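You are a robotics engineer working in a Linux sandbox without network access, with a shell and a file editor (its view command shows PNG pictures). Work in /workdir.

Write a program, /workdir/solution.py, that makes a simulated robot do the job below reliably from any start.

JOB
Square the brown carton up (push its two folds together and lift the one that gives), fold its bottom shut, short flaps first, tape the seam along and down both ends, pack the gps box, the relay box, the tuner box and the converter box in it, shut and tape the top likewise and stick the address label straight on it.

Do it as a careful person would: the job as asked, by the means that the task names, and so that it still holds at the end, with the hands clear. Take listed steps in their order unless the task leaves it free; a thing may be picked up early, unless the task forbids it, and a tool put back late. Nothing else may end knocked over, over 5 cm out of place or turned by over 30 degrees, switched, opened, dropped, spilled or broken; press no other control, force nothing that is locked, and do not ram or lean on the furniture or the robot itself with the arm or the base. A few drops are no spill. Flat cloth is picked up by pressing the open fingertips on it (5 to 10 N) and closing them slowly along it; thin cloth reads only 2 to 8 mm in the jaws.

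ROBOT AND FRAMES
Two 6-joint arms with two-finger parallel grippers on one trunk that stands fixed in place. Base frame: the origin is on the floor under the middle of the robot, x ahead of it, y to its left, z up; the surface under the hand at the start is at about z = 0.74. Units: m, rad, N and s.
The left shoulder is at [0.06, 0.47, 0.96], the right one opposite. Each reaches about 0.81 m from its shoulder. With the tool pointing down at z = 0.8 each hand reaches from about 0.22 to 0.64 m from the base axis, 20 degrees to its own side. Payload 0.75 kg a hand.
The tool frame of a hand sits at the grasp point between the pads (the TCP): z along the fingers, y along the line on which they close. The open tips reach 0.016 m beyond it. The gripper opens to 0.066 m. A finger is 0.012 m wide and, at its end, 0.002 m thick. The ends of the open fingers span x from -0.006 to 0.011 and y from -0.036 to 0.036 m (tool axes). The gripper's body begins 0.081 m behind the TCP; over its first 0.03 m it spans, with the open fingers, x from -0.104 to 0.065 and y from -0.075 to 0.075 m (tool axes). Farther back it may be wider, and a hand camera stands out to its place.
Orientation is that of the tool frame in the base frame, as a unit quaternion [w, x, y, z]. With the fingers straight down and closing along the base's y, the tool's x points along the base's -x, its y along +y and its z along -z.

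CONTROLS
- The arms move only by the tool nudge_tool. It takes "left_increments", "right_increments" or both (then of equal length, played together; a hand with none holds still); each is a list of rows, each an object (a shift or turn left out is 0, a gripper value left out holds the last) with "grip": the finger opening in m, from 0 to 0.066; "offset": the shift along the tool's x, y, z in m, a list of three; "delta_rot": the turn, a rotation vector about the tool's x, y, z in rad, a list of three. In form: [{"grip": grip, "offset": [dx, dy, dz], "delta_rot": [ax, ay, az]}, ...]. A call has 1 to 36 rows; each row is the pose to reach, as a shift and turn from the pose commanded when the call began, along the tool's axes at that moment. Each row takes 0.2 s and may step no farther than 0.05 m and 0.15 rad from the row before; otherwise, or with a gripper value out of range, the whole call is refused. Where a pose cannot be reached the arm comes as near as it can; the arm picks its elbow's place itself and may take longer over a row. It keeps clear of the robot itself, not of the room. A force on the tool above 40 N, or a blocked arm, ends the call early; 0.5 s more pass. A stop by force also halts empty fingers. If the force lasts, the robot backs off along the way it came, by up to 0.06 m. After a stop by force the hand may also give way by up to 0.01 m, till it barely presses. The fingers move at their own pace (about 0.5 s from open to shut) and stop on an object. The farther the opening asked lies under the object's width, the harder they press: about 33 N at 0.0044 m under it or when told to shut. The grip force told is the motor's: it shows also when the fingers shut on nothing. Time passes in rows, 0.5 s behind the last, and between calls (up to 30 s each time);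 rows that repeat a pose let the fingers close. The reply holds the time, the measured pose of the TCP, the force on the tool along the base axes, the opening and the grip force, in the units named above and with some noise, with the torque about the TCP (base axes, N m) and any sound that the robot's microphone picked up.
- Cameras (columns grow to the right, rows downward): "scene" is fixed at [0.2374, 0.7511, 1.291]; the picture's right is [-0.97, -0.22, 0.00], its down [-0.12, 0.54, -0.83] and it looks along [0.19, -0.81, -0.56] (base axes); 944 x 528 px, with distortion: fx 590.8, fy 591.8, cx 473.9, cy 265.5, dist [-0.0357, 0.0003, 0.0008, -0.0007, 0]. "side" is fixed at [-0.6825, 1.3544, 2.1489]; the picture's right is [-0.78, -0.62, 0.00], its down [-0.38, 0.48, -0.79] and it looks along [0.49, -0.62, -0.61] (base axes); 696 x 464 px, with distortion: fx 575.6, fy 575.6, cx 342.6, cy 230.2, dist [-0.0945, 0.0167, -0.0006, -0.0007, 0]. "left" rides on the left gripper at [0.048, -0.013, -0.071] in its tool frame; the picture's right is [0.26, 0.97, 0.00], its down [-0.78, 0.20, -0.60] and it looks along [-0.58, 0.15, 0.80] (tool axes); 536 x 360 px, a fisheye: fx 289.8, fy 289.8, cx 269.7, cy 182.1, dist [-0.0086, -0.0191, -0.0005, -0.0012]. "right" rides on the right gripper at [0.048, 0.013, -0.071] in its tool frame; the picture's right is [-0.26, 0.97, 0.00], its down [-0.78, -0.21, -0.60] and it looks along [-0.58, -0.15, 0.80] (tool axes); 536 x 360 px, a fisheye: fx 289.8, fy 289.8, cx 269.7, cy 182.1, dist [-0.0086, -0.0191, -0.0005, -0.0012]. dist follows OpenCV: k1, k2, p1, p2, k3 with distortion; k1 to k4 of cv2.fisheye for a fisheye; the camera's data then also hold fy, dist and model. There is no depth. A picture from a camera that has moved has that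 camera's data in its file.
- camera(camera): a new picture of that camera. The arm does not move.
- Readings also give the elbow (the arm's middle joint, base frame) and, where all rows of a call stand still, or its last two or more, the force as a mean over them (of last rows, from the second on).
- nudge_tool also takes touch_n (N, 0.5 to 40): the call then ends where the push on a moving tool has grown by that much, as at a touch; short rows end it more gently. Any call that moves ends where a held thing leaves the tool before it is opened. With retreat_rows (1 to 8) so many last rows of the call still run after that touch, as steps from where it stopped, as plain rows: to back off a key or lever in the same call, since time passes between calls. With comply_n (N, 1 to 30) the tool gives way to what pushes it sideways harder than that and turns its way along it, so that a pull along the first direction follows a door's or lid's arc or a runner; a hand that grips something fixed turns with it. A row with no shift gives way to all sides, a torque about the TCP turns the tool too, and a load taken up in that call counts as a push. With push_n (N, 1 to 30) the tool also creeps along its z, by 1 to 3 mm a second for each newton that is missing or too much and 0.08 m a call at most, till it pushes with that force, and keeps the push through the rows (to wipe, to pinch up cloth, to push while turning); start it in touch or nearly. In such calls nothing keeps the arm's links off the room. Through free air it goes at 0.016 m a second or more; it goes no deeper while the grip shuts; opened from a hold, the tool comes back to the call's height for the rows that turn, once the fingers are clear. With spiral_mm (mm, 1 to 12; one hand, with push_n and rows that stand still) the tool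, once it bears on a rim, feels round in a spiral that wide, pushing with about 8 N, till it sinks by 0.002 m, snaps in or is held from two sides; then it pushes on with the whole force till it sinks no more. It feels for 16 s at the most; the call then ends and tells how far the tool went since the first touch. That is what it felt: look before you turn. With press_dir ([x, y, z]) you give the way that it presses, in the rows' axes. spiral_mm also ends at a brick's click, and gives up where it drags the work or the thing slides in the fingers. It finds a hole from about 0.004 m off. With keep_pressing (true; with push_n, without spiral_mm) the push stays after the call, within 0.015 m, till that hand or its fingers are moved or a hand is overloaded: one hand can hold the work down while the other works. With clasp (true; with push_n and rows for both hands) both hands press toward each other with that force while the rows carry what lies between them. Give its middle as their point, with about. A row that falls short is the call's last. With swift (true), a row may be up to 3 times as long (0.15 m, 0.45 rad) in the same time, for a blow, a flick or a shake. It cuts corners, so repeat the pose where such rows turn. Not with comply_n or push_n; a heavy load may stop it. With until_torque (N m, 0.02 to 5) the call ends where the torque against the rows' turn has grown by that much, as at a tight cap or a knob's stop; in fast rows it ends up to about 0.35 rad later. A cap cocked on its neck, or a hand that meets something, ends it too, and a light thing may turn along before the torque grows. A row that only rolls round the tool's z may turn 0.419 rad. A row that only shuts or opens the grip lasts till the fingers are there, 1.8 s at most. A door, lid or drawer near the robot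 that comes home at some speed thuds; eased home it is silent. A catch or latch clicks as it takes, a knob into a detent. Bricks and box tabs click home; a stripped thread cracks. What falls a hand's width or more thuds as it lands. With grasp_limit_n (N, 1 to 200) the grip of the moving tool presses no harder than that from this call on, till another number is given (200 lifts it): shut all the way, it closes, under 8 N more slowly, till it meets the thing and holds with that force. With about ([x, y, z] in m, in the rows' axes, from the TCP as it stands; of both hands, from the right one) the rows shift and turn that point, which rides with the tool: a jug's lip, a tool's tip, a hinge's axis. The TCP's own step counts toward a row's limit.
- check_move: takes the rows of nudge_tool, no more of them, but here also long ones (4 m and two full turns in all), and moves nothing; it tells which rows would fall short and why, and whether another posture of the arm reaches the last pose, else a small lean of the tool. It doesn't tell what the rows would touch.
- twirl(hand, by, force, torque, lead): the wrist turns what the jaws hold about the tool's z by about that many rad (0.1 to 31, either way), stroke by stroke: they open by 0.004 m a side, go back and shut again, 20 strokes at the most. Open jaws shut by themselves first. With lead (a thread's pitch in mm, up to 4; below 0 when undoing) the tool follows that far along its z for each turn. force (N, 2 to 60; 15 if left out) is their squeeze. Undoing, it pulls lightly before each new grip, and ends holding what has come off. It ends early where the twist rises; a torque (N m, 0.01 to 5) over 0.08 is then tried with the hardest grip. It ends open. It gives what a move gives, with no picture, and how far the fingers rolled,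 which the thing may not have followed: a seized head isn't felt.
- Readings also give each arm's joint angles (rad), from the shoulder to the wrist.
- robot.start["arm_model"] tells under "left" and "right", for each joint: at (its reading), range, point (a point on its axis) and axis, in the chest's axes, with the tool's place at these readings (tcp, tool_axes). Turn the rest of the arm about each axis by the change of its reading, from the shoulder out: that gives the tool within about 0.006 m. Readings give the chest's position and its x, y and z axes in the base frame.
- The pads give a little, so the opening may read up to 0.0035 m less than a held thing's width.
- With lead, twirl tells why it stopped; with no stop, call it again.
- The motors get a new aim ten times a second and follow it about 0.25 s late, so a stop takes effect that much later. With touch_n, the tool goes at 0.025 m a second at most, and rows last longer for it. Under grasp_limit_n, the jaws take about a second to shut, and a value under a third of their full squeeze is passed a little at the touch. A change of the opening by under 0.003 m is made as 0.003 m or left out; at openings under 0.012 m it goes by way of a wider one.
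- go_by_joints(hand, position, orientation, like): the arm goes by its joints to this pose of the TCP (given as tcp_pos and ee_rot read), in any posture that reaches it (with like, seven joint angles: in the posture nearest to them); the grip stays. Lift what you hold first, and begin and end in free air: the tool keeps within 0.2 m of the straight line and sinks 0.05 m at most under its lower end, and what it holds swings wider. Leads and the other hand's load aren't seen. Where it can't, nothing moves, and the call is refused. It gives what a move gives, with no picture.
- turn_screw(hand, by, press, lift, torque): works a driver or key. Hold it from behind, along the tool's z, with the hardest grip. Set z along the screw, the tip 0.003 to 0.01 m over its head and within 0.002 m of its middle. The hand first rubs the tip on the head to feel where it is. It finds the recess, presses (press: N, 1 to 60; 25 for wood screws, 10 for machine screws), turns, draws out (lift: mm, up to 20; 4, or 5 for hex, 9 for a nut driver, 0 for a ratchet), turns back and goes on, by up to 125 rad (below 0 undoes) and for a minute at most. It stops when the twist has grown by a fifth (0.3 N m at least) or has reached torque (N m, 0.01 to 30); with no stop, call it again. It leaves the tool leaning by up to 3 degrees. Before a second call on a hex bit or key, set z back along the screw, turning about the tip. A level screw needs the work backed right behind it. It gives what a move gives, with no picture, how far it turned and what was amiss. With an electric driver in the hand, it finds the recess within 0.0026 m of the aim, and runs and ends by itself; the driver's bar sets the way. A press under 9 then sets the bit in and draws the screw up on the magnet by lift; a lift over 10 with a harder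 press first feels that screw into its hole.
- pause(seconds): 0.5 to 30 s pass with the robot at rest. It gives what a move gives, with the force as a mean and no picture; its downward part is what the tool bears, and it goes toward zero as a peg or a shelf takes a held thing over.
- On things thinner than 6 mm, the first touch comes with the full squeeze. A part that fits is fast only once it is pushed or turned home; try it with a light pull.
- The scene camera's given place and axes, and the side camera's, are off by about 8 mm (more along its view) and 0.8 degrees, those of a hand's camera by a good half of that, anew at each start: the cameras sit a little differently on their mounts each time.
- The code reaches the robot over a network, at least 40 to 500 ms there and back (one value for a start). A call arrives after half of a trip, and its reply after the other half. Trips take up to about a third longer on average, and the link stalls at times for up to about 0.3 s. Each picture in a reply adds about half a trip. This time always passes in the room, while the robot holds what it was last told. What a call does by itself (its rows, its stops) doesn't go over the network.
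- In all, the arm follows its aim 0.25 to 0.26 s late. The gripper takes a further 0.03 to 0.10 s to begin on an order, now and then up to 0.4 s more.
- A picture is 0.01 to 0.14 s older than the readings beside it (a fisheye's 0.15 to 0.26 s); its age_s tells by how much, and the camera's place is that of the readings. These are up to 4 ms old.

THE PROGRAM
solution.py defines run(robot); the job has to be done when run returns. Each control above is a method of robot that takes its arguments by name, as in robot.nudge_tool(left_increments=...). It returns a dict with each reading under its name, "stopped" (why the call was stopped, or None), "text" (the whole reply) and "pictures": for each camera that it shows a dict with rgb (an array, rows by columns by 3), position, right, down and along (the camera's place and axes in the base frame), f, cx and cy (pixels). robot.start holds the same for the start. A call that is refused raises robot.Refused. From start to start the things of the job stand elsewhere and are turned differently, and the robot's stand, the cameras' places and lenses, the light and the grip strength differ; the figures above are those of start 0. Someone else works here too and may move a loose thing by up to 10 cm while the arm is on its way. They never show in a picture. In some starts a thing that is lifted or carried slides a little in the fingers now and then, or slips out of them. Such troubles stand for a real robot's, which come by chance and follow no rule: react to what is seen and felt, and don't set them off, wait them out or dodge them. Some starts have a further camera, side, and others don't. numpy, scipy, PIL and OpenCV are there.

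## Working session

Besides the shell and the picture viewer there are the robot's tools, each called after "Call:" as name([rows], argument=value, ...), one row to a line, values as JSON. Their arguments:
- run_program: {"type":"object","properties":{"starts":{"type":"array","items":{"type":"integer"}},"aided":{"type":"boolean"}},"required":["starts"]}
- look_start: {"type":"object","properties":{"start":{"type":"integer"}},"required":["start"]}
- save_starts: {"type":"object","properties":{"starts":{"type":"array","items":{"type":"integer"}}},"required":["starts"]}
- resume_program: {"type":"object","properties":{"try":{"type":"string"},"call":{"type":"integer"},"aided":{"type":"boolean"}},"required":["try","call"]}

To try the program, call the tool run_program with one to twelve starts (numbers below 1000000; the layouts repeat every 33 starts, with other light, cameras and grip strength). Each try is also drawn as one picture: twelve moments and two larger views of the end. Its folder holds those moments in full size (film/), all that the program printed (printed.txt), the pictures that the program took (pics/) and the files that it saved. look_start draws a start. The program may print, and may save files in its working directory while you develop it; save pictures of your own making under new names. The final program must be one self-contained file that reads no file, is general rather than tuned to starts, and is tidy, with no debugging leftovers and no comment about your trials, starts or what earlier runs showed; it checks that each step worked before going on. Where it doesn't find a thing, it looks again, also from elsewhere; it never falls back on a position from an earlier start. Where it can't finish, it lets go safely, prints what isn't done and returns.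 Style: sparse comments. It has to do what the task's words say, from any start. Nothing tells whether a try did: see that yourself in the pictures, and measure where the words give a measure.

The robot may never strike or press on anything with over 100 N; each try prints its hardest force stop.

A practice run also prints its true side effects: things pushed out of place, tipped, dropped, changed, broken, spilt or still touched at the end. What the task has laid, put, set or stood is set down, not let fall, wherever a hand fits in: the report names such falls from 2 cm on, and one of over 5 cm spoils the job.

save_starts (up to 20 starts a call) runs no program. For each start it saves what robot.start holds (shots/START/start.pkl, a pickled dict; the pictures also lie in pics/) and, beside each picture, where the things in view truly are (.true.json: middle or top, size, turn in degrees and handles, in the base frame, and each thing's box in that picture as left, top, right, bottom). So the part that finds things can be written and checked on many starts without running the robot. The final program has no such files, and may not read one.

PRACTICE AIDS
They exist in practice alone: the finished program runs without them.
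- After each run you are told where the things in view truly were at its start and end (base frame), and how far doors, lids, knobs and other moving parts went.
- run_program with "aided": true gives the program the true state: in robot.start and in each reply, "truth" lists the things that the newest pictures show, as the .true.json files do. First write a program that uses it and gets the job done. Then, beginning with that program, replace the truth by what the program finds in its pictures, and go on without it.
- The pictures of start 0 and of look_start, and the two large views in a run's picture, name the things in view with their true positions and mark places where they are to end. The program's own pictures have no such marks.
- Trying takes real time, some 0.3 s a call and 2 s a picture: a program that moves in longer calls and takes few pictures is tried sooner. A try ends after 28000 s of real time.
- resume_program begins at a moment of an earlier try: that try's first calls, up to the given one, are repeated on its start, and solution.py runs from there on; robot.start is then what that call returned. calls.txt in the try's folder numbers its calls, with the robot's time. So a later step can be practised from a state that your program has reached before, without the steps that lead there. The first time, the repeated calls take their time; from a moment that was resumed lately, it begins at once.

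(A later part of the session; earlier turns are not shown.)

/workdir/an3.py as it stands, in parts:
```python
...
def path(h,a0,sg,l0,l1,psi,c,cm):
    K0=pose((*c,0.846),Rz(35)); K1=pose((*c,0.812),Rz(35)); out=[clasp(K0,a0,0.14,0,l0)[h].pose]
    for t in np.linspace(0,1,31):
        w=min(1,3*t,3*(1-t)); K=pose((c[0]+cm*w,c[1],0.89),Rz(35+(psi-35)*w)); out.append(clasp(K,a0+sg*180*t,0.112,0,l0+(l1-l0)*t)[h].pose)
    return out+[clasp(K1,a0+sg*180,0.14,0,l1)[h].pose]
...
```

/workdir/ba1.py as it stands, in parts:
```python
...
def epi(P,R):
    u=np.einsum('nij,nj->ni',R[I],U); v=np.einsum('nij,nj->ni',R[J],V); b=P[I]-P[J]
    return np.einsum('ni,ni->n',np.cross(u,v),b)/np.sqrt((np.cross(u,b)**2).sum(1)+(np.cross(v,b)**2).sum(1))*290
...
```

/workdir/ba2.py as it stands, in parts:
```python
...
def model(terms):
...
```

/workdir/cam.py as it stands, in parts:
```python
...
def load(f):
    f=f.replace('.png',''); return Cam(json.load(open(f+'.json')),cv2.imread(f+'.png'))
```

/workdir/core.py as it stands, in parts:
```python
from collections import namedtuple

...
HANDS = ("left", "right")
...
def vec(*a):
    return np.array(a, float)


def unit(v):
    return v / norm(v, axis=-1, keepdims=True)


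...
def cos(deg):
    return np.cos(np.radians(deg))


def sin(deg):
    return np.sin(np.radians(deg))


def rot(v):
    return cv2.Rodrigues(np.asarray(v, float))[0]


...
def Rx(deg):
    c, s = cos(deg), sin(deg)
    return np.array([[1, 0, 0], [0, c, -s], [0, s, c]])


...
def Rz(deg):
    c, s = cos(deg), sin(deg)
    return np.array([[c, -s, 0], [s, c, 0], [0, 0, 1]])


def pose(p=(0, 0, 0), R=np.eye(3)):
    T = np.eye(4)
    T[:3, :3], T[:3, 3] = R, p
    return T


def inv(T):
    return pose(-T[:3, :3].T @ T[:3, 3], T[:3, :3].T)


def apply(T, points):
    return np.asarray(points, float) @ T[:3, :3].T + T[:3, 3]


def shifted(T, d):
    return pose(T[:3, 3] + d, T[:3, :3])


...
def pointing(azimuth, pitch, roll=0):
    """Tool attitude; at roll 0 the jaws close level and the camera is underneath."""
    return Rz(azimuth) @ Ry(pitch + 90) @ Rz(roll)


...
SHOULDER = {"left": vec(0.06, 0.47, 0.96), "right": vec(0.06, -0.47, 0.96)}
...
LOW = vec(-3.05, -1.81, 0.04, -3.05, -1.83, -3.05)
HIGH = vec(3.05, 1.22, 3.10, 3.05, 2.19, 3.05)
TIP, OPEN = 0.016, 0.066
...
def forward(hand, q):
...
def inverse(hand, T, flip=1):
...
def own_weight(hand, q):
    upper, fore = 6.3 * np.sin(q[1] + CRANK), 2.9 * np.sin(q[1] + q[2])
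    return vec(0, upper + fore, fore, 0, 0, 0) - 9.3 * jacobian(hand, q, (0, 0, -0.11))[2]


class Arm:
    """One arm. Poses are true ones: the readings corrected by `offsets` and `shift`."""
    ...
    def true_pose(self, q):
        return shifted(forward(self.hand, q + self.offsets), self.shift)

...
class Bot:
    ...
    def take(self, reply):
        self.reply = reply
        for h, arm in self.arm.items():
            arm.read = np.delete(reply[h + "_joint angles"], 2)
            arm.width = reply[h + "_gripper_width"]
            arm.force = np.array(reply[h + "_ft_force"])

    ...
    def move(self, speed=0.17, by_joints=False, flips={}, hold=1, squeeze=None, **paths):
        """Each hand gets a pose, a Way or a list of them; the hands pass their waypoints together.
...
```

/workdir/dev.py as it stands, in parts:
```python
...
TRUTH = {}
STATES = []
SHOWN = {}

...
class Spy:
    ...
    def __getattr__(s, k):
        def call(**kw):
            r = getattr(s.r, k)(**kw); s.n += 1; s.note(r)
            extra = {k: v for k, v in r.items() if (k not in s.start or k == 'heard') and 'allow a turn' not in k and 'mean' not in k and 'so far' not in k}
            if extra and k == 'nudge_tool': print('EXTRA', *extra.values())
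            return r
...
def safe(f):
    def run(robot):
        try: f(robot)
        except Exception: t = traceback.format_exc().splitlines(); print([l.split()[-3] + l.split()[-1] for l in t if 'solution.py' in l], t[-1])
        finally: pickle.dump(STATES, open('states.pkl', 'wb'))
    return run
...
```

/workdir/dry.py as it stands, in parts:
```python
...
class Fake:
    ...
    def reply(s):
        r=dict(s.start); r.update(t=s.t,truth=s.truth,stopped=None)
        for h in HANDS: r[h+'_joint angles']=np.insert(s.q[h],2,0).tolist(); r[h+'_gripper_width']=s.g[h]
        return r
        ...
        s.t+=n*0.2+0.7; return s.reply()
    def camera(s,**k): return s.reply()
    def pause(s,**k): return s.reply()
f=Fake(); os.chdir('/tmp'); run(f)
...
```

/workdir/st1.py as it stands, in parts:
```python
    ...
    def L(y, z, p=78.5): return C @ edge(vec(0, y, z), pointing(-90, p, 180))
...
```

View /workdir/v/a.png

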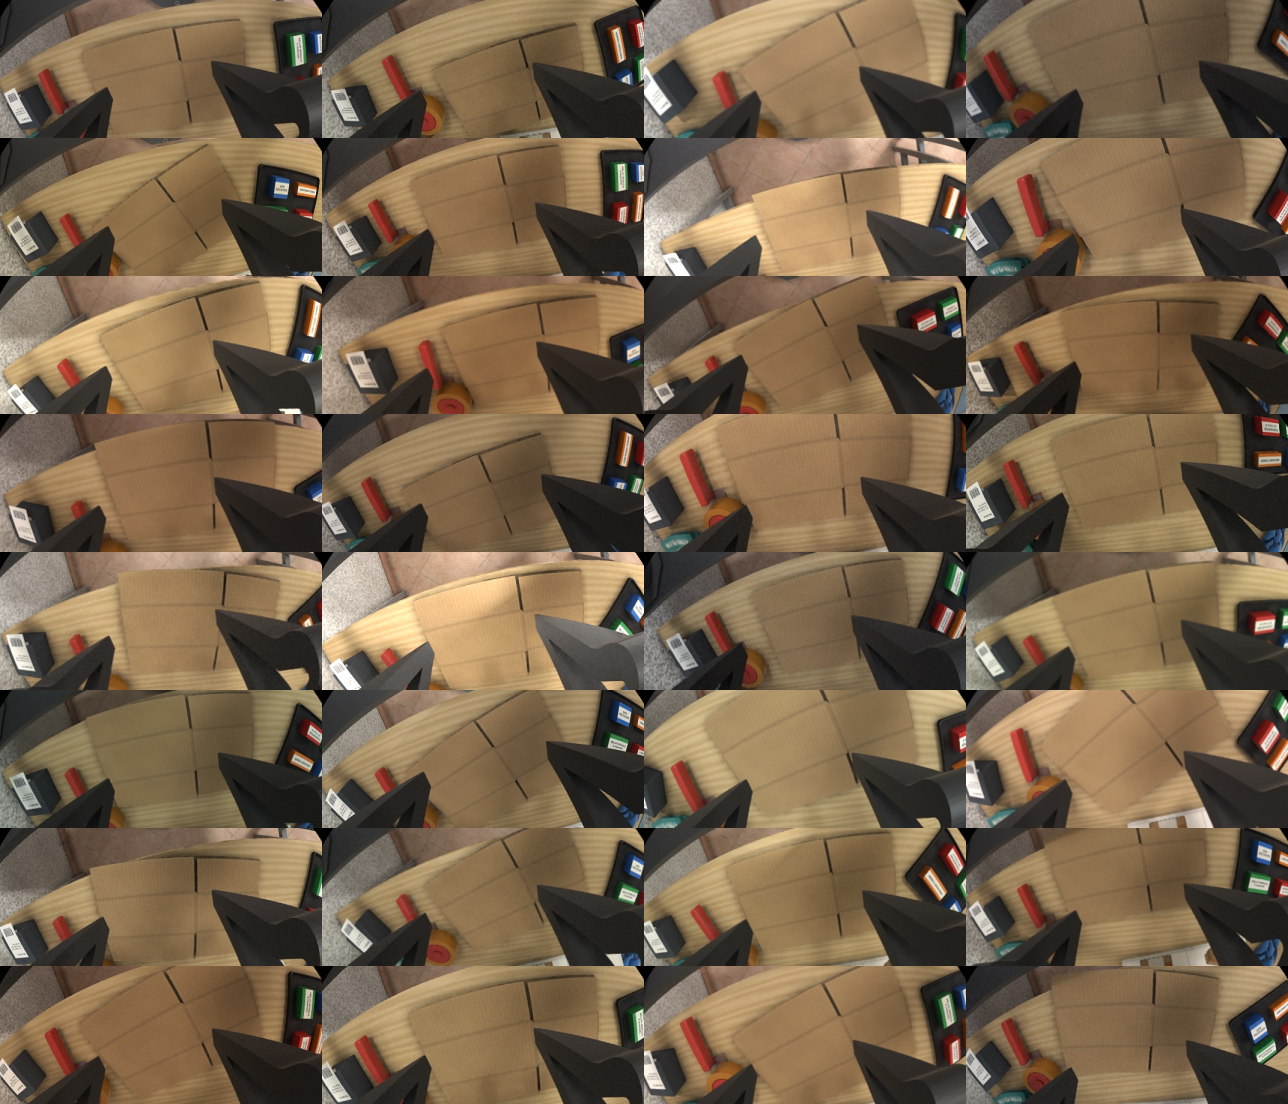

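```bash
cd /workdir && cat > see.py <<'E'


# ------------------------------------------------------------------ vision

FINGER = np.array([(x, y, z) for z, xs, ys in ((0.018, (-0.007, 0.012), (-0.001, 0.004)),
                                               (-0.045, (-0.03, 0.022), (-0.001, 0.027)),
                                               (-0.055, (-0.03, 0.024), (-0.001, 0.05))) for x in xs for y in ys])


class View:
    """A picture of a hand's fisheye camera, placed by the calibrated arm."""

    def __init__(self, arm, picture):
        self.arm, self.read, self.width, self.rgb = arm, arm.read, arm.width, np.asarray(picture["rgb"])
        self.f, self.c = vec(picture["f"], picture["fy"]), vec(picture["cx"], picture["cy"])
        self.bend = np.r_[picture["dist"][::-1], 1]
        if arm.mount is None:
            axes = Rotation.from_matrix(np.column_stack([picture[k] for k in ("right", "down", "along")]))
            arm.mount = inv(forward(arm.hand, arm.read)) @ pose(picture["position"], axes.as_matrix())

    @property
    def frame(self):
        return self.arm.true_pose(self.read) @ self.arm.mount

    def pixels(self, local):
        r = np.hypot(local[..., 0], local[..., 1]) + 1e-9
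        angle = np.minimum(np.arctan2(r, local[..., 2]), 1.3)
        return local[..., :2] * (angle * np.polyval(self.bend, angle ** 2) / r)[..., None] * self.f + self.c

    def project(self, points):
        return self.pixels(apply(inv(self.frame), points))

    def rays(self, pixels):
        """Directions in the camera's axes."""
        u = (pixels - self.c) / self.f
        r = angle = norm(u, axis=-1) + 1e-9
        for _ in range(6):
            angle = r / np.polyval(self.bend, angle ** 2)
        return np.concatenate([u * (np.sin(angle) / r)[..., None], np.cos(angle)[..., None]], -1)

    def free(self):
        """Where neither the fingers nor the lens's rim are in the way."""
        mask = np.zeros(self.rgb.shape[:2], np.uint8)
        cv2.circle(mask, self.c.astype(int).tolist(), 282, 1, -1)
        for s in (1, -1):
            corners = apply(inv(self.arm.mount), (FINGER + vec(0, self.width / 2, 0)) * vec(1, s, 1))
            for part in (corners[:8], corners[4:]):
                cloud = np.linspace(part[:, None], part[None], 6).reshape(-1, 3)
                cv2.fillConvexPoly(mask, cv2.convexHull(self.pixels(cloud).astype(np.int32)), 0)
        return cv2.erode(mask, np.ones((7, 7)), borderValue=0)
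E
cat > v/t.py <<'E'
import sys,pickle; sys.path.insert(0,'.')
exec(open('core.py').read()+open('see.py').read())
ims=[]
for s in (0,34,68):
    D=pickle.load(open('runs/026_start%d/calib.pkl'%s,'rb')); X=pickle.load(open('runs/026_start%d/model.pkl'%s,'rb'))[2]
    for i in (3,30):
        h,r,p,t,q=D[i]; a=Arm(h); a.read=np.delete(r[h+'_joint angles'],2); a.width=r[h+'_gripper_width']; v=View(a,p)
        x=X[int(h=='right')]; a.mount=pose(a.mount[:3,3]+x[6:9],rot(x[9:12])@a.mount[:3,:3])
        im=v.rgb[...,::-1].copy(); cv2.drawContours(im,cv2.findContours(v.free(),cv2.RETR_LIST,cv2.CHAIN_APPROX_NONE)[0],-1,(0,255,0),1); ims.append(cv2.resize(im,None,fx=.75,fy=.75))
cv2.imwrite('v/a.png',np.vstack([np.hstack(ims[0::2]),np.hstack(ims[1::2])]))
print(p['right'],p['position'],r['right_joint angles'])
E
python3 v/t.py
```

```text
[0.4293 0.4926 0.7569] [ 0.4554 -0.2027  0.9791] [0.346, 0.857, 0.0, 1.182, 1.265, 1.695, -0.087]
```

View /workdir/v/a.png

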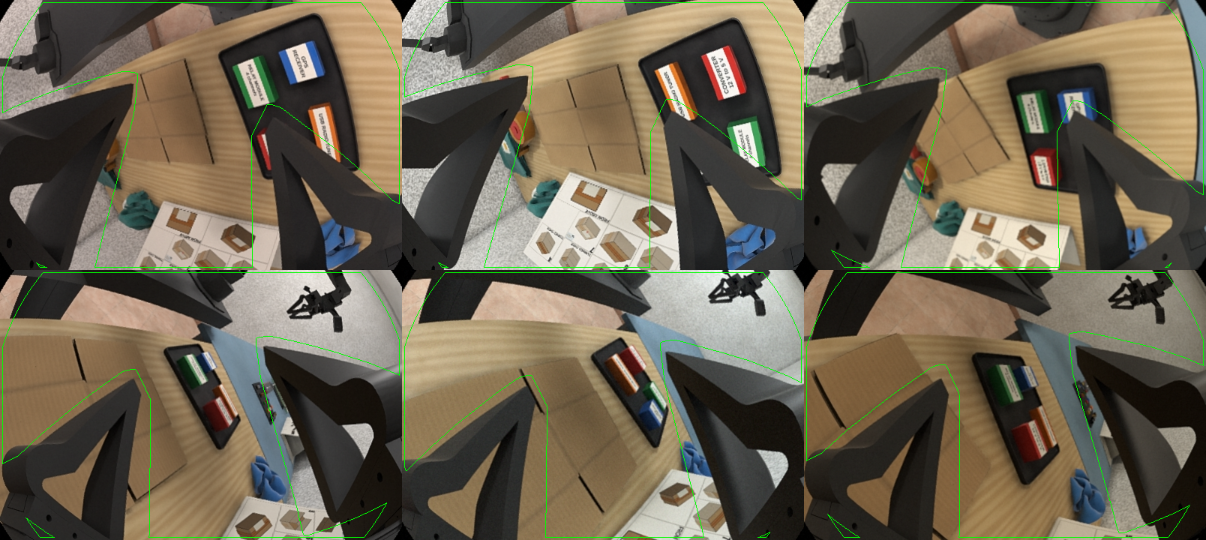

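```bash
cd /workdir && python3 - <<'E'
s=open('see.py').read()
s=s.replace("(-0.045, (-0.03, 0.022), (-0.001, 0.027))","(-0.045, (-0.024, 0.019), (0.001, 0.026))").replace("(-0.055, (-0.03, 0.024), (-0.001, 0.05))","(-0.067, (-0.03, 0.02), (0.001, 0.05))")
open('see.py','w').write(s)
E
cat > v/design.py <<'E'
import sys,pickle; sys.path.insert(0,'.')
exec(open('core.py').read()+open('see.py').read())
np.set_printoptions(precision=2,suppress=True,linewidth=200)
S=pickle.load(open('shots/0/start.pkl','rb')); A={}; V={}; F={}
for h in HANDS:
    a=A[h]=Arm(h); a.read=np.delete(S[h+'_joint angles'],2); a.width=OPEN; V[h]=View(a,S['pictures'][h]); F[h]=V[h].free()
rng=np.random.default_rng(int(sys.argv[1]))
def box(n,lo,hi): return rng.uniform(lo,hi,(n,3))
P=np.vstack([box(50,(.28,-.6,.74),(.65,.5,.75)),box(25,(.33,.17,.77),(.58,.45,.775)),box(12,(.3,-.58,.78),(.6,-.28,.81)),box(40,(.68,-.15,.8),(.8,.25,.95)),box(15,(.55,-.6,.76),(.85,-.2,.8))])
BODY=np.array([(x,y,z) for x,y in ((-.11,.025),(-.11,-.025),(.07,0),(0,.08),(0,-.08)) for z in (-.08,-.13)]+[(0,.04,.016),(0,-.04,.016),(0,0,-.2)])
def safe(q):
    T=forward('left',q); B=apply(T,BODY)
    return np.all(q>LOW+.2) and np.all(q<HIGH-.2) and B[:,2].min()>0.92 and B[:,1].min()>0.05 and B[:,1].max()<0.54 and B[:,0].max()<0.56 and B[:,0].min()>0.17 and own_weight('left',q)[1]<11.5 and norm((B[-1]-SHOULDER['left'])[:2])>0.2
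C=[]
while len(C)<260:
    eye=box(1,(.22,.08,.96),(.52,.48,1.2))[0]; tgt=box(1,(.35,-.15,.76),(.65,.45,.76))[0]; d=unit(tgt-eye); r=unit(np.cross(d,vec(.01,0,1)))
    T=pose(eye,np.column_stack([r,np.cross(d,r),d])@Rz(rng.uniform(0,360))@Rx(-12))@inv(A['left'].mount)
    q=inverse('left',T,rng.choice([1,-1]))
    if q is not None and abs(q[3])<2.4 and abs(q[5])<2.6 and safe(q): C.append(q)
SIG=np.tile([.02]*3+[.05]*3+[.002]*3+[.005]*3+[.01]*3,2)
def tool(h,q,x): x=x.reshape(2,15)[int(h=='right')]; return shifted(forward(h,q+x[:6]),x[6:9]),pose(x[9:12],rot(x[12:]))
def cam(h,q,x): T,M=tool(h,q,x); return T@A[h].mount@M
E=np.vstack([np.zeros(30),1e-3*np.diag(SIG)])
def view(h,q):
    Ts=np.array([cam(h,q,x) for x in E]); L=apply(inv(Ts[0]),P); uv=V[h].pixels(L).astype(int)
    ok=(L[:,2]>0)&(uv[:,0]>=0)&(uv[:,0]<536)&(uv[:,1]>=0)&(uv[:,1]<360); ok[ok]=F[h][uv[ok,1],uv[ok,0]]>0
    return Ts[:,:3,3],np.einsum('kij,nj->kni',Ts[:,:3,:3],unit(L)),ok,norm(L,axis=1),h
def info(a,b):
    ok=a[2]&b[2]&((a[1][0]*b[1][0]).sum(1)>cos(32))&(np.abs(np.log(a[3]/b[3]))<.5)&(np.maximum(a[3],b[3])<.6)
    if ok.sum()<5: return 0
    u,v,t=a[1][:,ok],b[1][:,ok],(a[0]-b[0])[:,None]
    r=(np.cross(u,v)*t).sum(-1)/np.sqrt((np.cross(u,t)**2).sum(-1)+(np.cross(v,t)**2).sum(-1))*290
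    J=(r[1:]-r[0]).T/1e-3; return J.T@J/0.7**2
W=[]
for p,R in (((.42,.12,.75),pointing(-90,78,180)),((.38,.04,.92),pointing(-55,35)),((.45,.3,.77),pointing(10,64)),((.35,.1,.9),pointing(0,90)),((.33,.33,.77),pointing(0,88,180)),((.3,.5,.82),pointing(85,30,90)),((.4,.05,.85),pointing(-55,24))):
    for h in HANDS:
        q=inverse('left',pose(p,R)); X=np.array([tool(h,q,x)[0][:3,3] for x in E]); W.append((X[1:]-X[0]).T/1e-3)
W=np.vstack(W)
cost=lambda H: np.sqrt(np.trace(W@np.linalg.solve(H,W.T))/len(W)*3)*1000
VC=[[view(h,q) for h in HANDS] for q in C]; cache={}
def pair(i,j):
    if (i,j) not in cache: cache[i,j]=cache[j,i]=info(*VC[i]) if i==j else sum(info(a,b) for a in VC[i] for b in VC[j])
    return cache[i,j]
def total(S): return np.eye(30)+sum(pair(i,j) for i in S for j in S if i<=j)
sel=[0]
def best(S):
    H=total(S); return min((cost(H+sum(pair(i,j) for j in S+[i])),i) for i in range(len(C)) if i not in S)
for n in range(9):
    c,i=best(sel); sel.append(i); print(len(sel),round(c,2),end='; ')
for k in range(10):
    c,i=best(sel[1:]); sel=sel[1:]+[i]
print(c)
for i in sel: print(C[i],VC[i][0][0][0],forward('left',C[i])[:3,2],VC[i][0][2].sum(),VC[i][1][2].sum())
print(np.sqrt(np.diag(np.linalg.inv(total(sel))))*SIG*1000)
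pickle.dump([C[i] for i in sel],open('v/survey%s.pkl'%sys.argv[1],'wb'))
E
time python3 v/design.py 0
```

```text
2 10.82; 3 4.7; 4 3.23; 5 2.9; 6 2.83; 7 2.79; 8 2.78; 9 2.77; 10 2.76; 2.7559039657112767
[ 1.17 -0.06  2.11 -1.43  0.76 -1.43] [0.31 0.15 1.11] [ 0.86 -0.29 -0.42] 86 84
[ 1.17 -0.17  1.85  2.37 -0.84  0.42] [0.29 0.11 1.19] [ 0.71 -0.35 -0.6 ] 91 85
[0.69 0.53 0.7  0.18 1.82 0.59] [0.38 0.13 1.17] [-0.04 -0.19 -0.98] 105 98
[ 0.79  0.04  2.15 -1.66 -0.41 -2.11] [0.31 0.12 1.05] [ 0.23 -0.79 -0.56] 39 47
[ 0.93 -0.14  2.29 -0.56  0.03  2.51] [0.27 0.13 1.05] [ 0.51 -0.65 -0.56] 58 58
[ 0.08 -0.04  2.04 -1.96 -0.98 -2.52] [0.4  0.31 1.11] [ 0.31 -0.79 -0.52] 67 61
[ 1.18 -0.03  1.89 -0.65  1.2   2.35] [0.25 0.12 1.06] [ 0.57  0.08 -0.81] 62 48
[ 0.86  0.06  1.79  2.39 -0.34  0.72] [0.41 0.12 1.15] [ 0.72 -0.49 -0.49] 92 85
[0.55 0.25 1.53 0.55 0.66 2.12] [0.49 0.14 1.12] [ 0.4  -0.62 -0.67] 65 77
[ 0.9   0.34  1.34  2.32 -1.32  0.32] [0.46 0.13 1.12] [ 0.66  0.31 -0.69] 36 40
[2.97 0.93 0.51 0.16 0.1  9.77 1.98 1.44 1.46 0.51 0.22 0.13 0.48 5.84 7.83 2.97 0.95 0.52 0.16 0.09 9.77 1.98 1.44 1.46 0.54 0.25 0.14 0.56 5.83 7.83]
real	0m2.562s
user	0m2.647s
sys	0m0.060s
```

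```bash
cd /workdir && python3 - <<'E'
s=open('v/design.py').read()
s=s.replace("[.002]*3+[.005]*3","[.0004]*3+[.005]*3")
s=s.replace("C=[]\n","C=[inverse('left',pose(p,pointing(az,pt))) for p,az,pt in (((.34,.43,1.0),0,97),((.38,.28,1.03),0,100),((.40,.14,1.03),-10,100))]\nprint([safe(q) for q in C])\n").replace("len(C)<260","len(C)<500")
s=s.replace("sel=[0]","sel=[0,1,2]").replace("for n in range(9)","for n in range(7)").replace("c,i=best(sel[1:]); sel=sel[1:]+[i]","c,i=best(sel[:3]+sel[4:]); sel=sel[:3]+sel[4:]+[i]")
s=s.replace("abs(q[3])<2.4 and abs(q[5])<2.6","abs(q[3])<2.0 and abs(q[5])<2.4 and abs(q[4])>0.35")
s+='''
import itertools
Q=[C[i] for i in sel]; q0=A['left'].read
def ok(a,b): return all(safe(q) for q in np.linspace(a,b,12)[1:-1])
Dm=np.array([[np.abs(a-b).max()+(0 if ok(a,b) else 20) for b in Q] for a in Q])
bst=min((sum(Dm[a,b] for a,b in zip(p,p[1:])),p) for p in ((2,)+m+(0,1) for m in itertools.permutations(range(3,10))))
print(bst); print('SURVEY =',[tuple(Q[i].round(2).tolist()) for i in bst[1]])
'''
open('v/design.py','w').write(s)
E
time python3 v/design.py 1
```

```text
[np.True_, np.True_, np.False_]
4 3.6; 5 1.65; 6 1.15; 7 0.89; 8 0.78; 9 0.72; 10 0.69; 0.6719914957109507
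[ 0.13 -0.15  1.95  0.02  1.47  0.13] [0.3  0.42 1.08] [-0.12  0.   -0.99] 21 42
[0.49 0.15 1.49 0.08 1.65 0.49] [0.35 0.27 1.11] [-0.17 -0.   -0.98] 44 44
[0.73 0.54 0.9  0.1  1.85 0.58] [0.36 0.13 1.11] [-0.17  0.03 -0.98] 64 62
[ 1.14  0.04  2.24  1.62 -0.77  1.04] [0.3  0.14 1.03] [ 0.85 -0.18 -0.5 ] 53 39
[0.8  0.11 1.45 0.37 1.32 0.76] [0.28 0.12 1.14] [-0.07 -0.43 -0.9 ] 89 83
[ 0.8   0.23  1.28 -0.11  1.43  1.76] [0.37 0.11 1.13] [ 0.22 -0.06 -0.97] 54 59
[-0.16 -0.17  2.24  1.14  1.23  0.73] [0.36 0.38 1.1 ] [ 0.23 -0.83 -0.51] 77 61
[ 0.95 -0.17  2.25 -0.67  0.9   0.41] [0.25 0.29 0.99] [ 0.54  0.08 -0.84] 82 72
[0.57 0.38 1.15 0.69 1.23 2.26] [0.47 0.1  1.17] [-0.01 -0.7  -0.71] 40 42
[0.62 0.22 1.86 1.36 0.6  1.23] [0.41 0.11 1.07] [ 0.22 -0.84 -0.5 ] 56 70
[0.74 0.92 0.54 0.17 0.21 9.77 0.4  0.35 0.37 0.52 0.19 0.15 0.45 5.84 7.83 0.7  0.94 0.6  0.18 0.23 9.77 0.4  0.35 0.37 0.55 0.23 0.17 0.5  5.84 7.83]
(np.float64(10.101400854584586), (2, 4, 7, 5, 8, 6, 9, 3, 0, 1))
SURVEY = [(0.73, 0.54, 0.9, 0.1, 1.85, 0.58), (0.8, 0.11, 1.45, 0.37, 1.32, 0.76), (0.95, -0.17, 2.25, -0.67, 0.9, 0.41), (0.8, 0.23, 1.28, -0.11, 1.43, 1.76), (0.57, 0.38, 1.15, 0.69, 1.23, 2.26), (-0.16, -0.17, 2.24, 1.14, 1.23, 0.73), (0.62, 0.22, 1.86, 1.36, 0.6, 1.23), (1.14, 0.04, 2.24, 1.62, -0.77, 1.04), (0.13, -0.15, 1.95, 0.02, 1.47, 0.13), (0.49, 0.15, 1.49, 0.08, 1.65, 0.49)]
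real	0m5.332s
user	0m5.353s
sys	0m0.152s
```

```bash
cd /workdir && cat > cal.py <<'E'


# ------------------------------------------------------------- calibration

# Joint angles, the same for both arms, from which the table is seen in many attitudes.
SURVEY = [(0.69, 0.47, 1.0, 0.1, 1.83, 0.53), (0.8, 0.11, 1.45, 0.37, 1.32, 0.76), (0.95, -0.17, 2.25, -0.67, 0.9, 0.41),
          (0.8, 0.23, 1.28, -0.11, 1.43, 1.76), (0.57, 0.38, 1.15, 0.69, 1.23, 2.26), (-0.16, -0.17, 2.24, 1.14, 1.23, 0.73),
          (0.62, 0.22, 1.86, 1.36, 0.6, 1.23), (1.14, 0.04, 2.24, 1.62, -0.77, 1.04), (0.13, -0.15, 1.95, 0.02, 1.47, 0.13),
          (0.49, 0.15, 1.49, 0.08, 1.65, 0.49)]
# The spread of an arm's joint offsets, of its foot's shift and of its camera's shift and turn.
SPREAD = np.repeat([0.02, 0.05, 0.001, 0.005, 0.01], 3)


def features(view):
    grey = cv2.cvtColor(view.rgb, cv2.COLOR_RGB2GRAY)
    grey = np.clip(grey * (190 / np.percentile(grey, 90)), 0, 255).astype(np.uint8)
    points, looks = cv2.SIFT_create(1500, contrastThreshold=0.012).detectAndCompute(grey, view.free())
    if len(points) < 2:
        return np.zeros((2, 3)), np.zeros((2, 128), np.float32)
    return view.rays(vec(*(p.pt for p in points))), np.sqrt(looks / looks.sum(1, keepdims=True))


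def matches(views):
    """Rays that meet the same point: the two views' numbers, and the ray in each."""
    found, pairs = [features(v) for v in views], []
    for i, j in combinations(range(len(views)), 2):
        alike = found[i][1] @ found[j][1].T
        rows, best = np.arange(len(alike)), alike.argmax(1)
        first, mutual = alike[rows, best], alike.argmax(0)[best] == rows
        alike[rows, best] = 0
        keep = mutual & (1 - first < 0.7 * (1 - alike.max(1)))
        u, v, A, B = found[i][0][keep], found[j][0][best[keep]], views[i].frame, views[j].frame
        keep = np.abs(np.cross(u @ A[:3, :3].T, v @ B[:3, :3].T) @ unit(A[:3, 3] - B[:3, 3])) < 0.15
        u, v = u[keep], v[keep]
        if len(u) >= 12:
            keep = cv2.findEssentialMat(u[:, :2] / u[:, 2:], v[:, :2] / v[:, 2:], np.eye(3), cv2.RANSAC, 0.999, 0.005)[1]
            keep = np.flatnonzero(keep)
            if len(keep) >= 12:
                pairs += [(i, j, u[k], v[k]) for k in keep[::1 + len(keep) // 80]]
    return [np.array(column) for column in zip(*pairs)]


def calibrate(arms, views):
    """Sets each arm's offsets so that matched rays meet. Returns how many then do."""
    pairs = matches(views)
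    if not pairs:
        return 0
    I, J, U, V = pairs
    mounts = [arm.mount for arm in arms]

    def misses(x):
        for arm, mount, p in zip(arms, mounts, x.reshape(2, -1) * SPREAD):
            arm.offsets, arm.shift, arm.mount = p[:6], p[6:9], mount @ pose(p[9:12], rot(p[12:]))
        T = np.array([view.frame for view in views])
        u, v = np.einsum("nij,nj->ni", T[I, :3, :3], U), np.einsum("nij,nj->ni", T[J, :3, :3], V)
        base = T[I, :3, 3] - T[J, :3, 3]
        nu, nv = np.cross(u, base), np.cross(v, base)
        return views[0].f[0] * (nu * v).sum(1) / np.sqrt((nu * nu + nv * nv).sum(1) + 1e-12)
    x = np.zeros(2 * len(SPREAD))
    for scale in (16, 12, 8, 5, 3, 2, 1, 0.7, 0.7, 0.7):
        miss = misses(x)
        slope = np.column_stack([(misses(x + d) - miss) / 1e-3 for d in 1e-3 * np.eye(len(x))])
        weighted = slope.T * 0.2 / (scale ** 2 + miss ** 2)
        x -= np.linalg.solve(weighted @ slope + np.eye(len(x)), weighted @ miss + x)
    return int((np.abs(misses(x)) < 1).sum())


def look(b, hand):
    """A picture taken at rest."""
    arm = b.arm[hand]
    for _ in range(3):
        before = arm.read
        b.take(b.robot.camera(camera=hand))
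        if np.abs(arm.read - before).max() < 0.0025:
            break
    return View(arm, b.reply["pictures"][hand])


def survey(b):
    views = []
    for q in SURVEY:
        b.move(by_joints=True, flips=dict.fromkeys(HANDS, np.sign(q[4])), hold=2,
               **{h: b.arm[h].true_pose(vec(*q)) for h in HANDS})
        views += [look(b, h) for h in HANDS]
    return views
E
sed -i 's/^from collections import namedtuple/from collections import namedtuple\nfrom itertools import combinations/' core.py
python3 - <<'E'
s=open('dev.py').read()
s=s.replace("            extra = {k: v","            if k == 'camera': PICS.append((s.n, kw['camera'], {a: v for a, v in r.items() if a != 'text'}, dict(TRUTH)))\n            extra = {k: v").replace("STATES = []","STATES = []\nPICS = []")
s=s.replace("finally: pickle.dump(STATES, open('states.pkl', 'wb'))","finally: pickle.dump(STATES, open('states.pkl', 'wb')); pickle.dump(PICS, open('pics.pkl', 'wb'))")
open('dev.py','w').write(s)
s=open('dry.py').read()
s=s.replace("def camera(s,**k): return s.reply()","def camera(s,**k): return s.reply()")
open('dry.py','w').write(s)
E
cat > e12.py <<'E'
@safe
def run(robot):
    b = Bot(Spy(robot))
    views = survey(b)
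    print(b.robot.t, b.robot.n, calibrate([b.left, b.right], views), [(b.arm[h].offsets * 1000).round() for h in HANDS])
E
./mk see.py cal.py e12.py; python3 dry.py 2>&1 | cut -c1-200; df -h /workdir | tail -1; du -sh runs
```

```text
33.99999999999999 32 193 [array([  9.,  44.,  -3.,  15.,  15., -36.]), array([ 22.,  36.,  22., -21.,  30.,  10.])]
left moment 11.3@2 |q4|min 0.01@26 q3max 1.62@23 q5max 2.26@14
right moment 11.3@2 |q4|min 0.01@26 q3max 1.62@23 q5max 2.26@14
/dev/vda        252G  2.5G   79G   3% /
799M	runs
```

Call:
run_program(starts=[0,34,68,3,4,12,17,19,20,23,25,28], aided=true)

```text
start 0: the program ran to its end; ended at 4 s after 4 calls; force stops 0; side effects: none; picture: runs/112_start0/film.png
truly, at the start (base frame, m): brown carton middle [0.408, -0.013, 0.742], turned -90.0 degrees; gps box middle [0.335, 0.333, 0.76], turned -81.0 degrees; brown carton inside top [0.363, -0.013, 0.818], turned -90.0 degrees; relay box middle [0.357, 0.245, 0.757], turned -81.0 degrees; tuner box middle [0.456, 0.355, 0.756], turned -81.0 degrees; converter box middle [0.477, 0.264, 0.762], turned -81.0 degrees; address label middle [0.342, -0.528, 0.815], turned -90.0 degrees; black order tray middle [0.409, 0.299, 0.747], turned -81.0 degrees; brown carton front bottom flap middle [0.319, -0.013, 0.742], turned to 0.0 degrees (shut 90.0, open 0.0); brown carton left wall middle [0.408, 0.022, 0.748], turned to 2.0 degrees (shut 90.0, open 0.0); brown carton left bottom flap middle [0.323, 0.022, 0.748], turned to 0.0 degrees (shut 90.0, open 0.0); brown carton back bottom flap middle [0.319, -0.163, 0.751], turned to 0.0 degrees (shut 90.0, open 0.0); brown carton left top flap middle [0.493, 0.022, 0.748], turned to 0.0 degrees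 (shut 90.0, open 0.0); brown carton back wall middle [0.408, -0.163, 0.751], turned to 178.0 degrees (shut 90.0, open 0.0); brown carton front top flap middle [0.497, -0.013, 0.742], turned to 0.0 degrees (shut 90.0, open 0.0); brown carton back top flap middle [0.497, -0.163, 0.751], turned to 0.0 degrees (shut 90.0, open 0.0)
truly, at the end (base frame, m): brown carton middle [0.408, -0.013, 0.742], turned -90.0 degrees; gps box middle [0.335, 0.333, 0.76], turned -81.0 degrees; brown carton inside top [0.363, -0.013, 0.818], turned -90.0 degrees; relay box middle [0.357, 0.245, 0.757], turned -81.0 degrees; tuner box middle [0.456, 0.355, 0.756], turned -81.0 degrees; converter box middle [0.477, 0.264, 0.762], turned -81.0 degrees; address label middle [0.342, -0.528, 0.815], turned -90.0 degrees; brown carton back wall middle [0.408, -0.163, 0.751], turned to 178.0 degrees (shut 90.0, open 0.0); brown carton back bottom flap middle [0.319, -0.163, 0.751], turned to 0.0 degrees (shut 90.0, open 0.0); brown carton back top flap middle [0.497, -0.163, 0.751], turned to 0.0 degrees (shut 90.0, open 0.0); black order tray middle [0.409, 0.299, 0.747], turned -81.0 degrees; brown carton left wall middle [0.408, 0.022, 0.748], turned to 2.0 degrees (shut 90.0, open 0.0); brown carton left bottom flap middle [0.323, 0.022, 0.748], turned to 0.0 degrees (shut 90.0, open 0.0); brown carton left top flap middle [0.493, 0.022, 0.748], turned to 0.0 degrees (shut 90.0, open 0.0); red tape gun middle [0.438, -0.378, 0.769], turned 0.0 degrees; brown carton front bottom flap middle [0.319, -0.013, 0.742], turned to 0.0 degrees (shut 90.0, open 0.0)
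truly, parts that move: brown carton front bottom flap turns from 90 (shut) to 0 (open) degrees: 0 at the start, 0 to 0 on the way, 0 at the end; brown carton left wall turns from 90 (shut) to 0 (open) degrees: 2 at the start, 2 to 2 on the way, 2 at the end; brown carton left bottom flap turns from 90 (shut) to 0 (open) degrees: 0 at the start, 0 to 0 on the way, 0 at the end; brown carton back bottom flap turns from 90 (shut) to 0 (open) degrees: 0 at the start, 0 to 0 on the way, 0 at the end; brown carton left top flap turns from 90 (shut) to 0 (open) degrees: 0 at the start, 0 to 0 on the way, 0 at the end; brown carton back wall turns from 90 (shut) to 0 (open) degrees: 178 at the start, 178 to 178 on the way, 178 at the end; brown carton front top flap turns from 90 (shut) to 0 (open) degrees: 0 at the start, 0 to 0 on the way, 0 at the end; brown carton back top flap turns from 90 (shut) to 0 (open) degrees: 0 at the start, 0 to 0 on the way, 0 at the end
['413,run', '581,run', '576,survey', '565,look', '233,take'] KeyError: 'left_joint angles'

start 34: the program ran to its end; ended at 4 s after 4 calls; force stops 0; side effects: none; picture: runs/112_start34/film.png
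truly, at the start (base frame, m): brown carton middle [0.462, 0.041, 0.742], turned -86.0 degrees; gps box middle [0.508, 0.296, 0.76], turned 106.0 degrees; brown carton inside top [0.418, 0.038, 0.818], turned -86.0 degrees; relay box middle [0.475, 0.381, 0.757], turned 106.0 degrees; tuner box middle [0.39, 0.26, 0.756], turned 106.0 degrees; converter box middle [0.358, 0.347, 0.762], turned 106.0 degrees; address label middle [0.334, -0.519, 0.815], turned -104.0 degrees; brown carton back bottom flap middle [0.385, -0.115, 0.751], turned to 0.0 degrees (shut 90.0, open 0.0); brown carton front bottom flap middle [0.373, 0.034, 0.742], turned to 0.0 degrees (shut 90.0, open 0.0); brown carton left bottom flap middle [0.375, 0.07, 0.748], turned to 0.0 degrees (shut 90.0, open 0.0); brown carton right bottom flap middle [0.392, -0.15, 0.744], turned to -0.0 degrees (shut 90.0, open 0.0); black order tray middle [0.43, 0.321, 0.747], turned 106.0 degrees; brown carton back wall middle [0.474, -0.108, 0.751], turned to 178.0 degrees (shut 90.0, open 0.0); brown carton left wall middle [0.459, 0.076, 0.748], turned to 2.0 degrees (shut 90.0, open 0.0); brown carton left top flap middle [0.544, 0.083, 0.748], turned to 0.0 degrees (shut 90.0, open 0.0); brown carton back top flap middle [0.562, -0.101, 0.751], turned to 0.0 degrees (shut 90.0, open 0.0)
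truly, at the end (base frame, m): brown carton middle [0.462, 0.041, 0.742], turned -86.0 degrees; gps box middle [0.508, 0.296, 0.76], turned 106.0 degrees; brown carton inside top [0.418, 0.038, 0.818], turned -86.0 degrees; relay box middle [0.475, 0.381, 0.757], turned 106.0 degrees; tuner box middle [0.39, 0.26, 0.756], turned 106.0 degrees; converter box middle [0.358, 0.347, 0.762], turned 106.0 degrees; address label middle [0.334, -0.519, 0.815], turned -104.0 degrees; brown carton back bottom flap middle [0.385, -0.115, 0.751], turned to 0.0 degrees (shut 90.0, open 0.0); brown carton right bottom flap middle [0.392, -0.15, 0.744], turned to -0.0 degrees (shut 90.0, open 0.0); brown carton back wall middle [0.474, -0.108, 0.751], turned to 178.0 degrees (shut 90.0, open 0.0); brown carton left bottom flap middle [0.375, 0.07, 0.748], turned to 0.0 degrees (shut 90.0, open 0.0); red tape gun middle [0.431, -0.304, 0.769], turned -2.0 degrees; brown carton left wall middle [0.459, 0.076, 0.748], turned to 2.0 degrees (shut 90.0, open 0.0); brown carton front bottom flap middle [0.373, 0.034, 0.742], turned to 0.0 degrees (shut 90.0, open 0.0); brown carton left top flap middle [0.544, 0.083, 0.748], turned to 0.0 degrees (shut 90.0, open 0.0); black order tray middle [0.43, 0.321, 0.747], turned 106.0 degrees
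truly, parts that move: brown carton back bottom flap turns from 90 (shut) to 0 (open) degrees: 0 at the start, 0 to 0 on the way, 0 at the end; brown carton front bottom flap turns from 90 (shut) to 0 (open) degrees: 0 at the start, 0 to 0 on the way, 0 at the end; brown carton left bottom flap turns from 90 (shut) to 0 (open) degrees: 0 at the start, 0 to 0 on the way, 0 at the end; brown carton right bottom flap turns from 90 (shut) to 0 (open) degrees: -0 at the start, -0 to -0 on the way, -0 at the end; brown carton back wall turns from 90 (shut) to 0 (open) degrees: 178 at the start, 178 to 178 on the way, 178 at the end; brown carton left wall turns from 90 (shut) to 0 (open) degrees: 2 at the start, 2 to 2 on the way, 2 at the end; brown carton left top flap turns from 90 (shut) to 0 (open) degrees: 0 at the start, 0 to 0 on the way, 0 at the end; brown carton back top flap turns from 90 (shut) to 0 (open) degrees: 0 at the start, 0 to 0 on the way, 0 at the end
['413,run', '581,run', '576,survey', '565,look', '233,take'] KeyError: 'left_joint angles'

start 68: the program ran to its end; ended at 3 s after 4 calls; force stops 0; side effects: none; picture: runs/112_start68/film.png
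truly, at the start (base frame, m): brown carton middle [0.441, -0.091, 0.742], turned -72.0 degrees; gps box middle [0.408, 0.262, 0.76], turned -94.0 degrees; brown carton inside top [0.399, -0.105, 0.818], turned -72.0 degrees; relay box middle [0.41, 0.172, 0.757], turned -94.0 degrees; tuner box middle [0.531, 0.257, 0.756], turned -94.0 degrees; converter box middle [0.532, 0.164, 0.762], turned -94.0 degrees; address label middle [0.356, -0.589, 0.815], turned -78.0 degrees; brown carton back bottom flap middle [0.402, -0.261, 0.751], turned to 0.0 degrees (shut 90.0, open 0.0); brown carton front bottom flap middle [0.357, -0.118, 0.742], turned to 0.0 degrees (shut 90.0, open 0.0); brown carton left bottom flap middle [0.35, -0.084, 0.748], turned to 0.0 degrees (shut 90.0, open 0.0); brown carton back wall middle [0.487, -0.234, 0.751], turned to 178.0 degrees (shut 90.0, open 0.0); brown carton left wall middle [0.431, -0.058, 0.748], turned to 2.0 degrees (shut 90.0, open 0.0); brown carton back top flap middle [0.572, -0.207, 0.751], turned to 0.0 degrees (shut 90.0, open 0.0); brown carton front top flap middle [0.526, -0.064, 0.742], turned to 0.0 degrees (shut 90.0, open 0.0); brown carton left top flap middle [0.512, -0.032, 0.748], turned to 0.0 degrees (shut 90.0, open 0.0); brown carton right top flap middle [0.579, -0.242, 0.744], turned to -0.0 degrees (shut 90.0, open 0.0)
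truly, at the end (base frame, m): brown carton middle [0.441, -0.091, 0.742], turned -72.0 degrees; gps box middle [0.408, 0.262, 0.76], turned -94.0 degrees; brown carton inside top [0.399, -0.105, 0.818], turned -72.0 degrees; relay box middle [0.41, 0.172, 0.757], turned -94.0 degrees; tuner box middle [0.531, 0.257, 0.756], turned -94.0 degrees; converter box middle [0.532, 0.164, 0.762], turned -94.0 degrees; address label middle [0.356, -0.589, 0.815], turned -78.0 degrees; brown carton front bottom flap middle [0.357, -0.118, 0.742], turned to 0.0 degrees (shut 90.0, open 0.0); brown carton back bottom flap middle [0.402, -0.261, 0.751], turned to 0.0 degrees (shut 90.0, open 0.0); brown carton left bottom flap middle [0.35, -0.084, 0.748], turned to 0.0 degrees (shut 90.0, open 0.0); brown carton back wall middle [0.487, -0.234, 0.751], turned to 178.0 degrees (shut 90.0, open 0.0); black order tray middle [0.473, 0.213, 0.747], turned -94.0 degrees; brown carton left wall middle [0.431, -0.058, 0.748], turned to 2.0 degrees (shut 90.0, open 0.0); brown carton front top flap middle [0.526, -0.064, 0.742], turned to 0.0 degrees (shut 90.0, open 0.0); brown carton left top flap middle [0.512, -0.032, 0.748], turned to 0.0 degrees (shut 90.0, open 0.0); brown carton back top flap middle [0.572, -0.207, 0.751], turned to 0.0 degrees (shut 90.0, open 0.0)
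truly, parts that move: brown carton back bottom flap turns from 90 (shut) to 0 (open) degrees: 0 at the start, 0 to 0 on the way, 0 at the end; brown carton front bottom flap turns from 90 (shut) to 0 (open) degrees: 0 at the start, 0 to 0 on the way, 0 at the end; brown carton left bottom flap turns from 90 (shut) to 0 (open) degrees: 0 at the start, 0 to 0 on the way, 0 at the end; brown carton back wall turns from 90 (shut) to 0 (open) degrees: 178 at the start, 178 to 178 on the way, 178 at the end; brown carton left wall turns from 90 (shut) to 0 (open) degrees: 2 at the start, 2 to 2 on the way, 2 at the end; brown carton back top flap turns from 90 (shut) to 0 (open) degrees: 0 at the start, 0 to 0 on the way, 0 at the end; brown carton front top flap turns from 90 (shut) to 0 (open) degrees: 0 at the start, 0 to 0 on the way, 0 at the end; brown carton left top flap turns from 90 (shut) to 0 (open) degrees: 0 at the start, 0 to 0 on the way, 0 at the end
['413,run', '581,run', '576,survey', '565,look', '233,take'] KeyError: 'left_joint angles'

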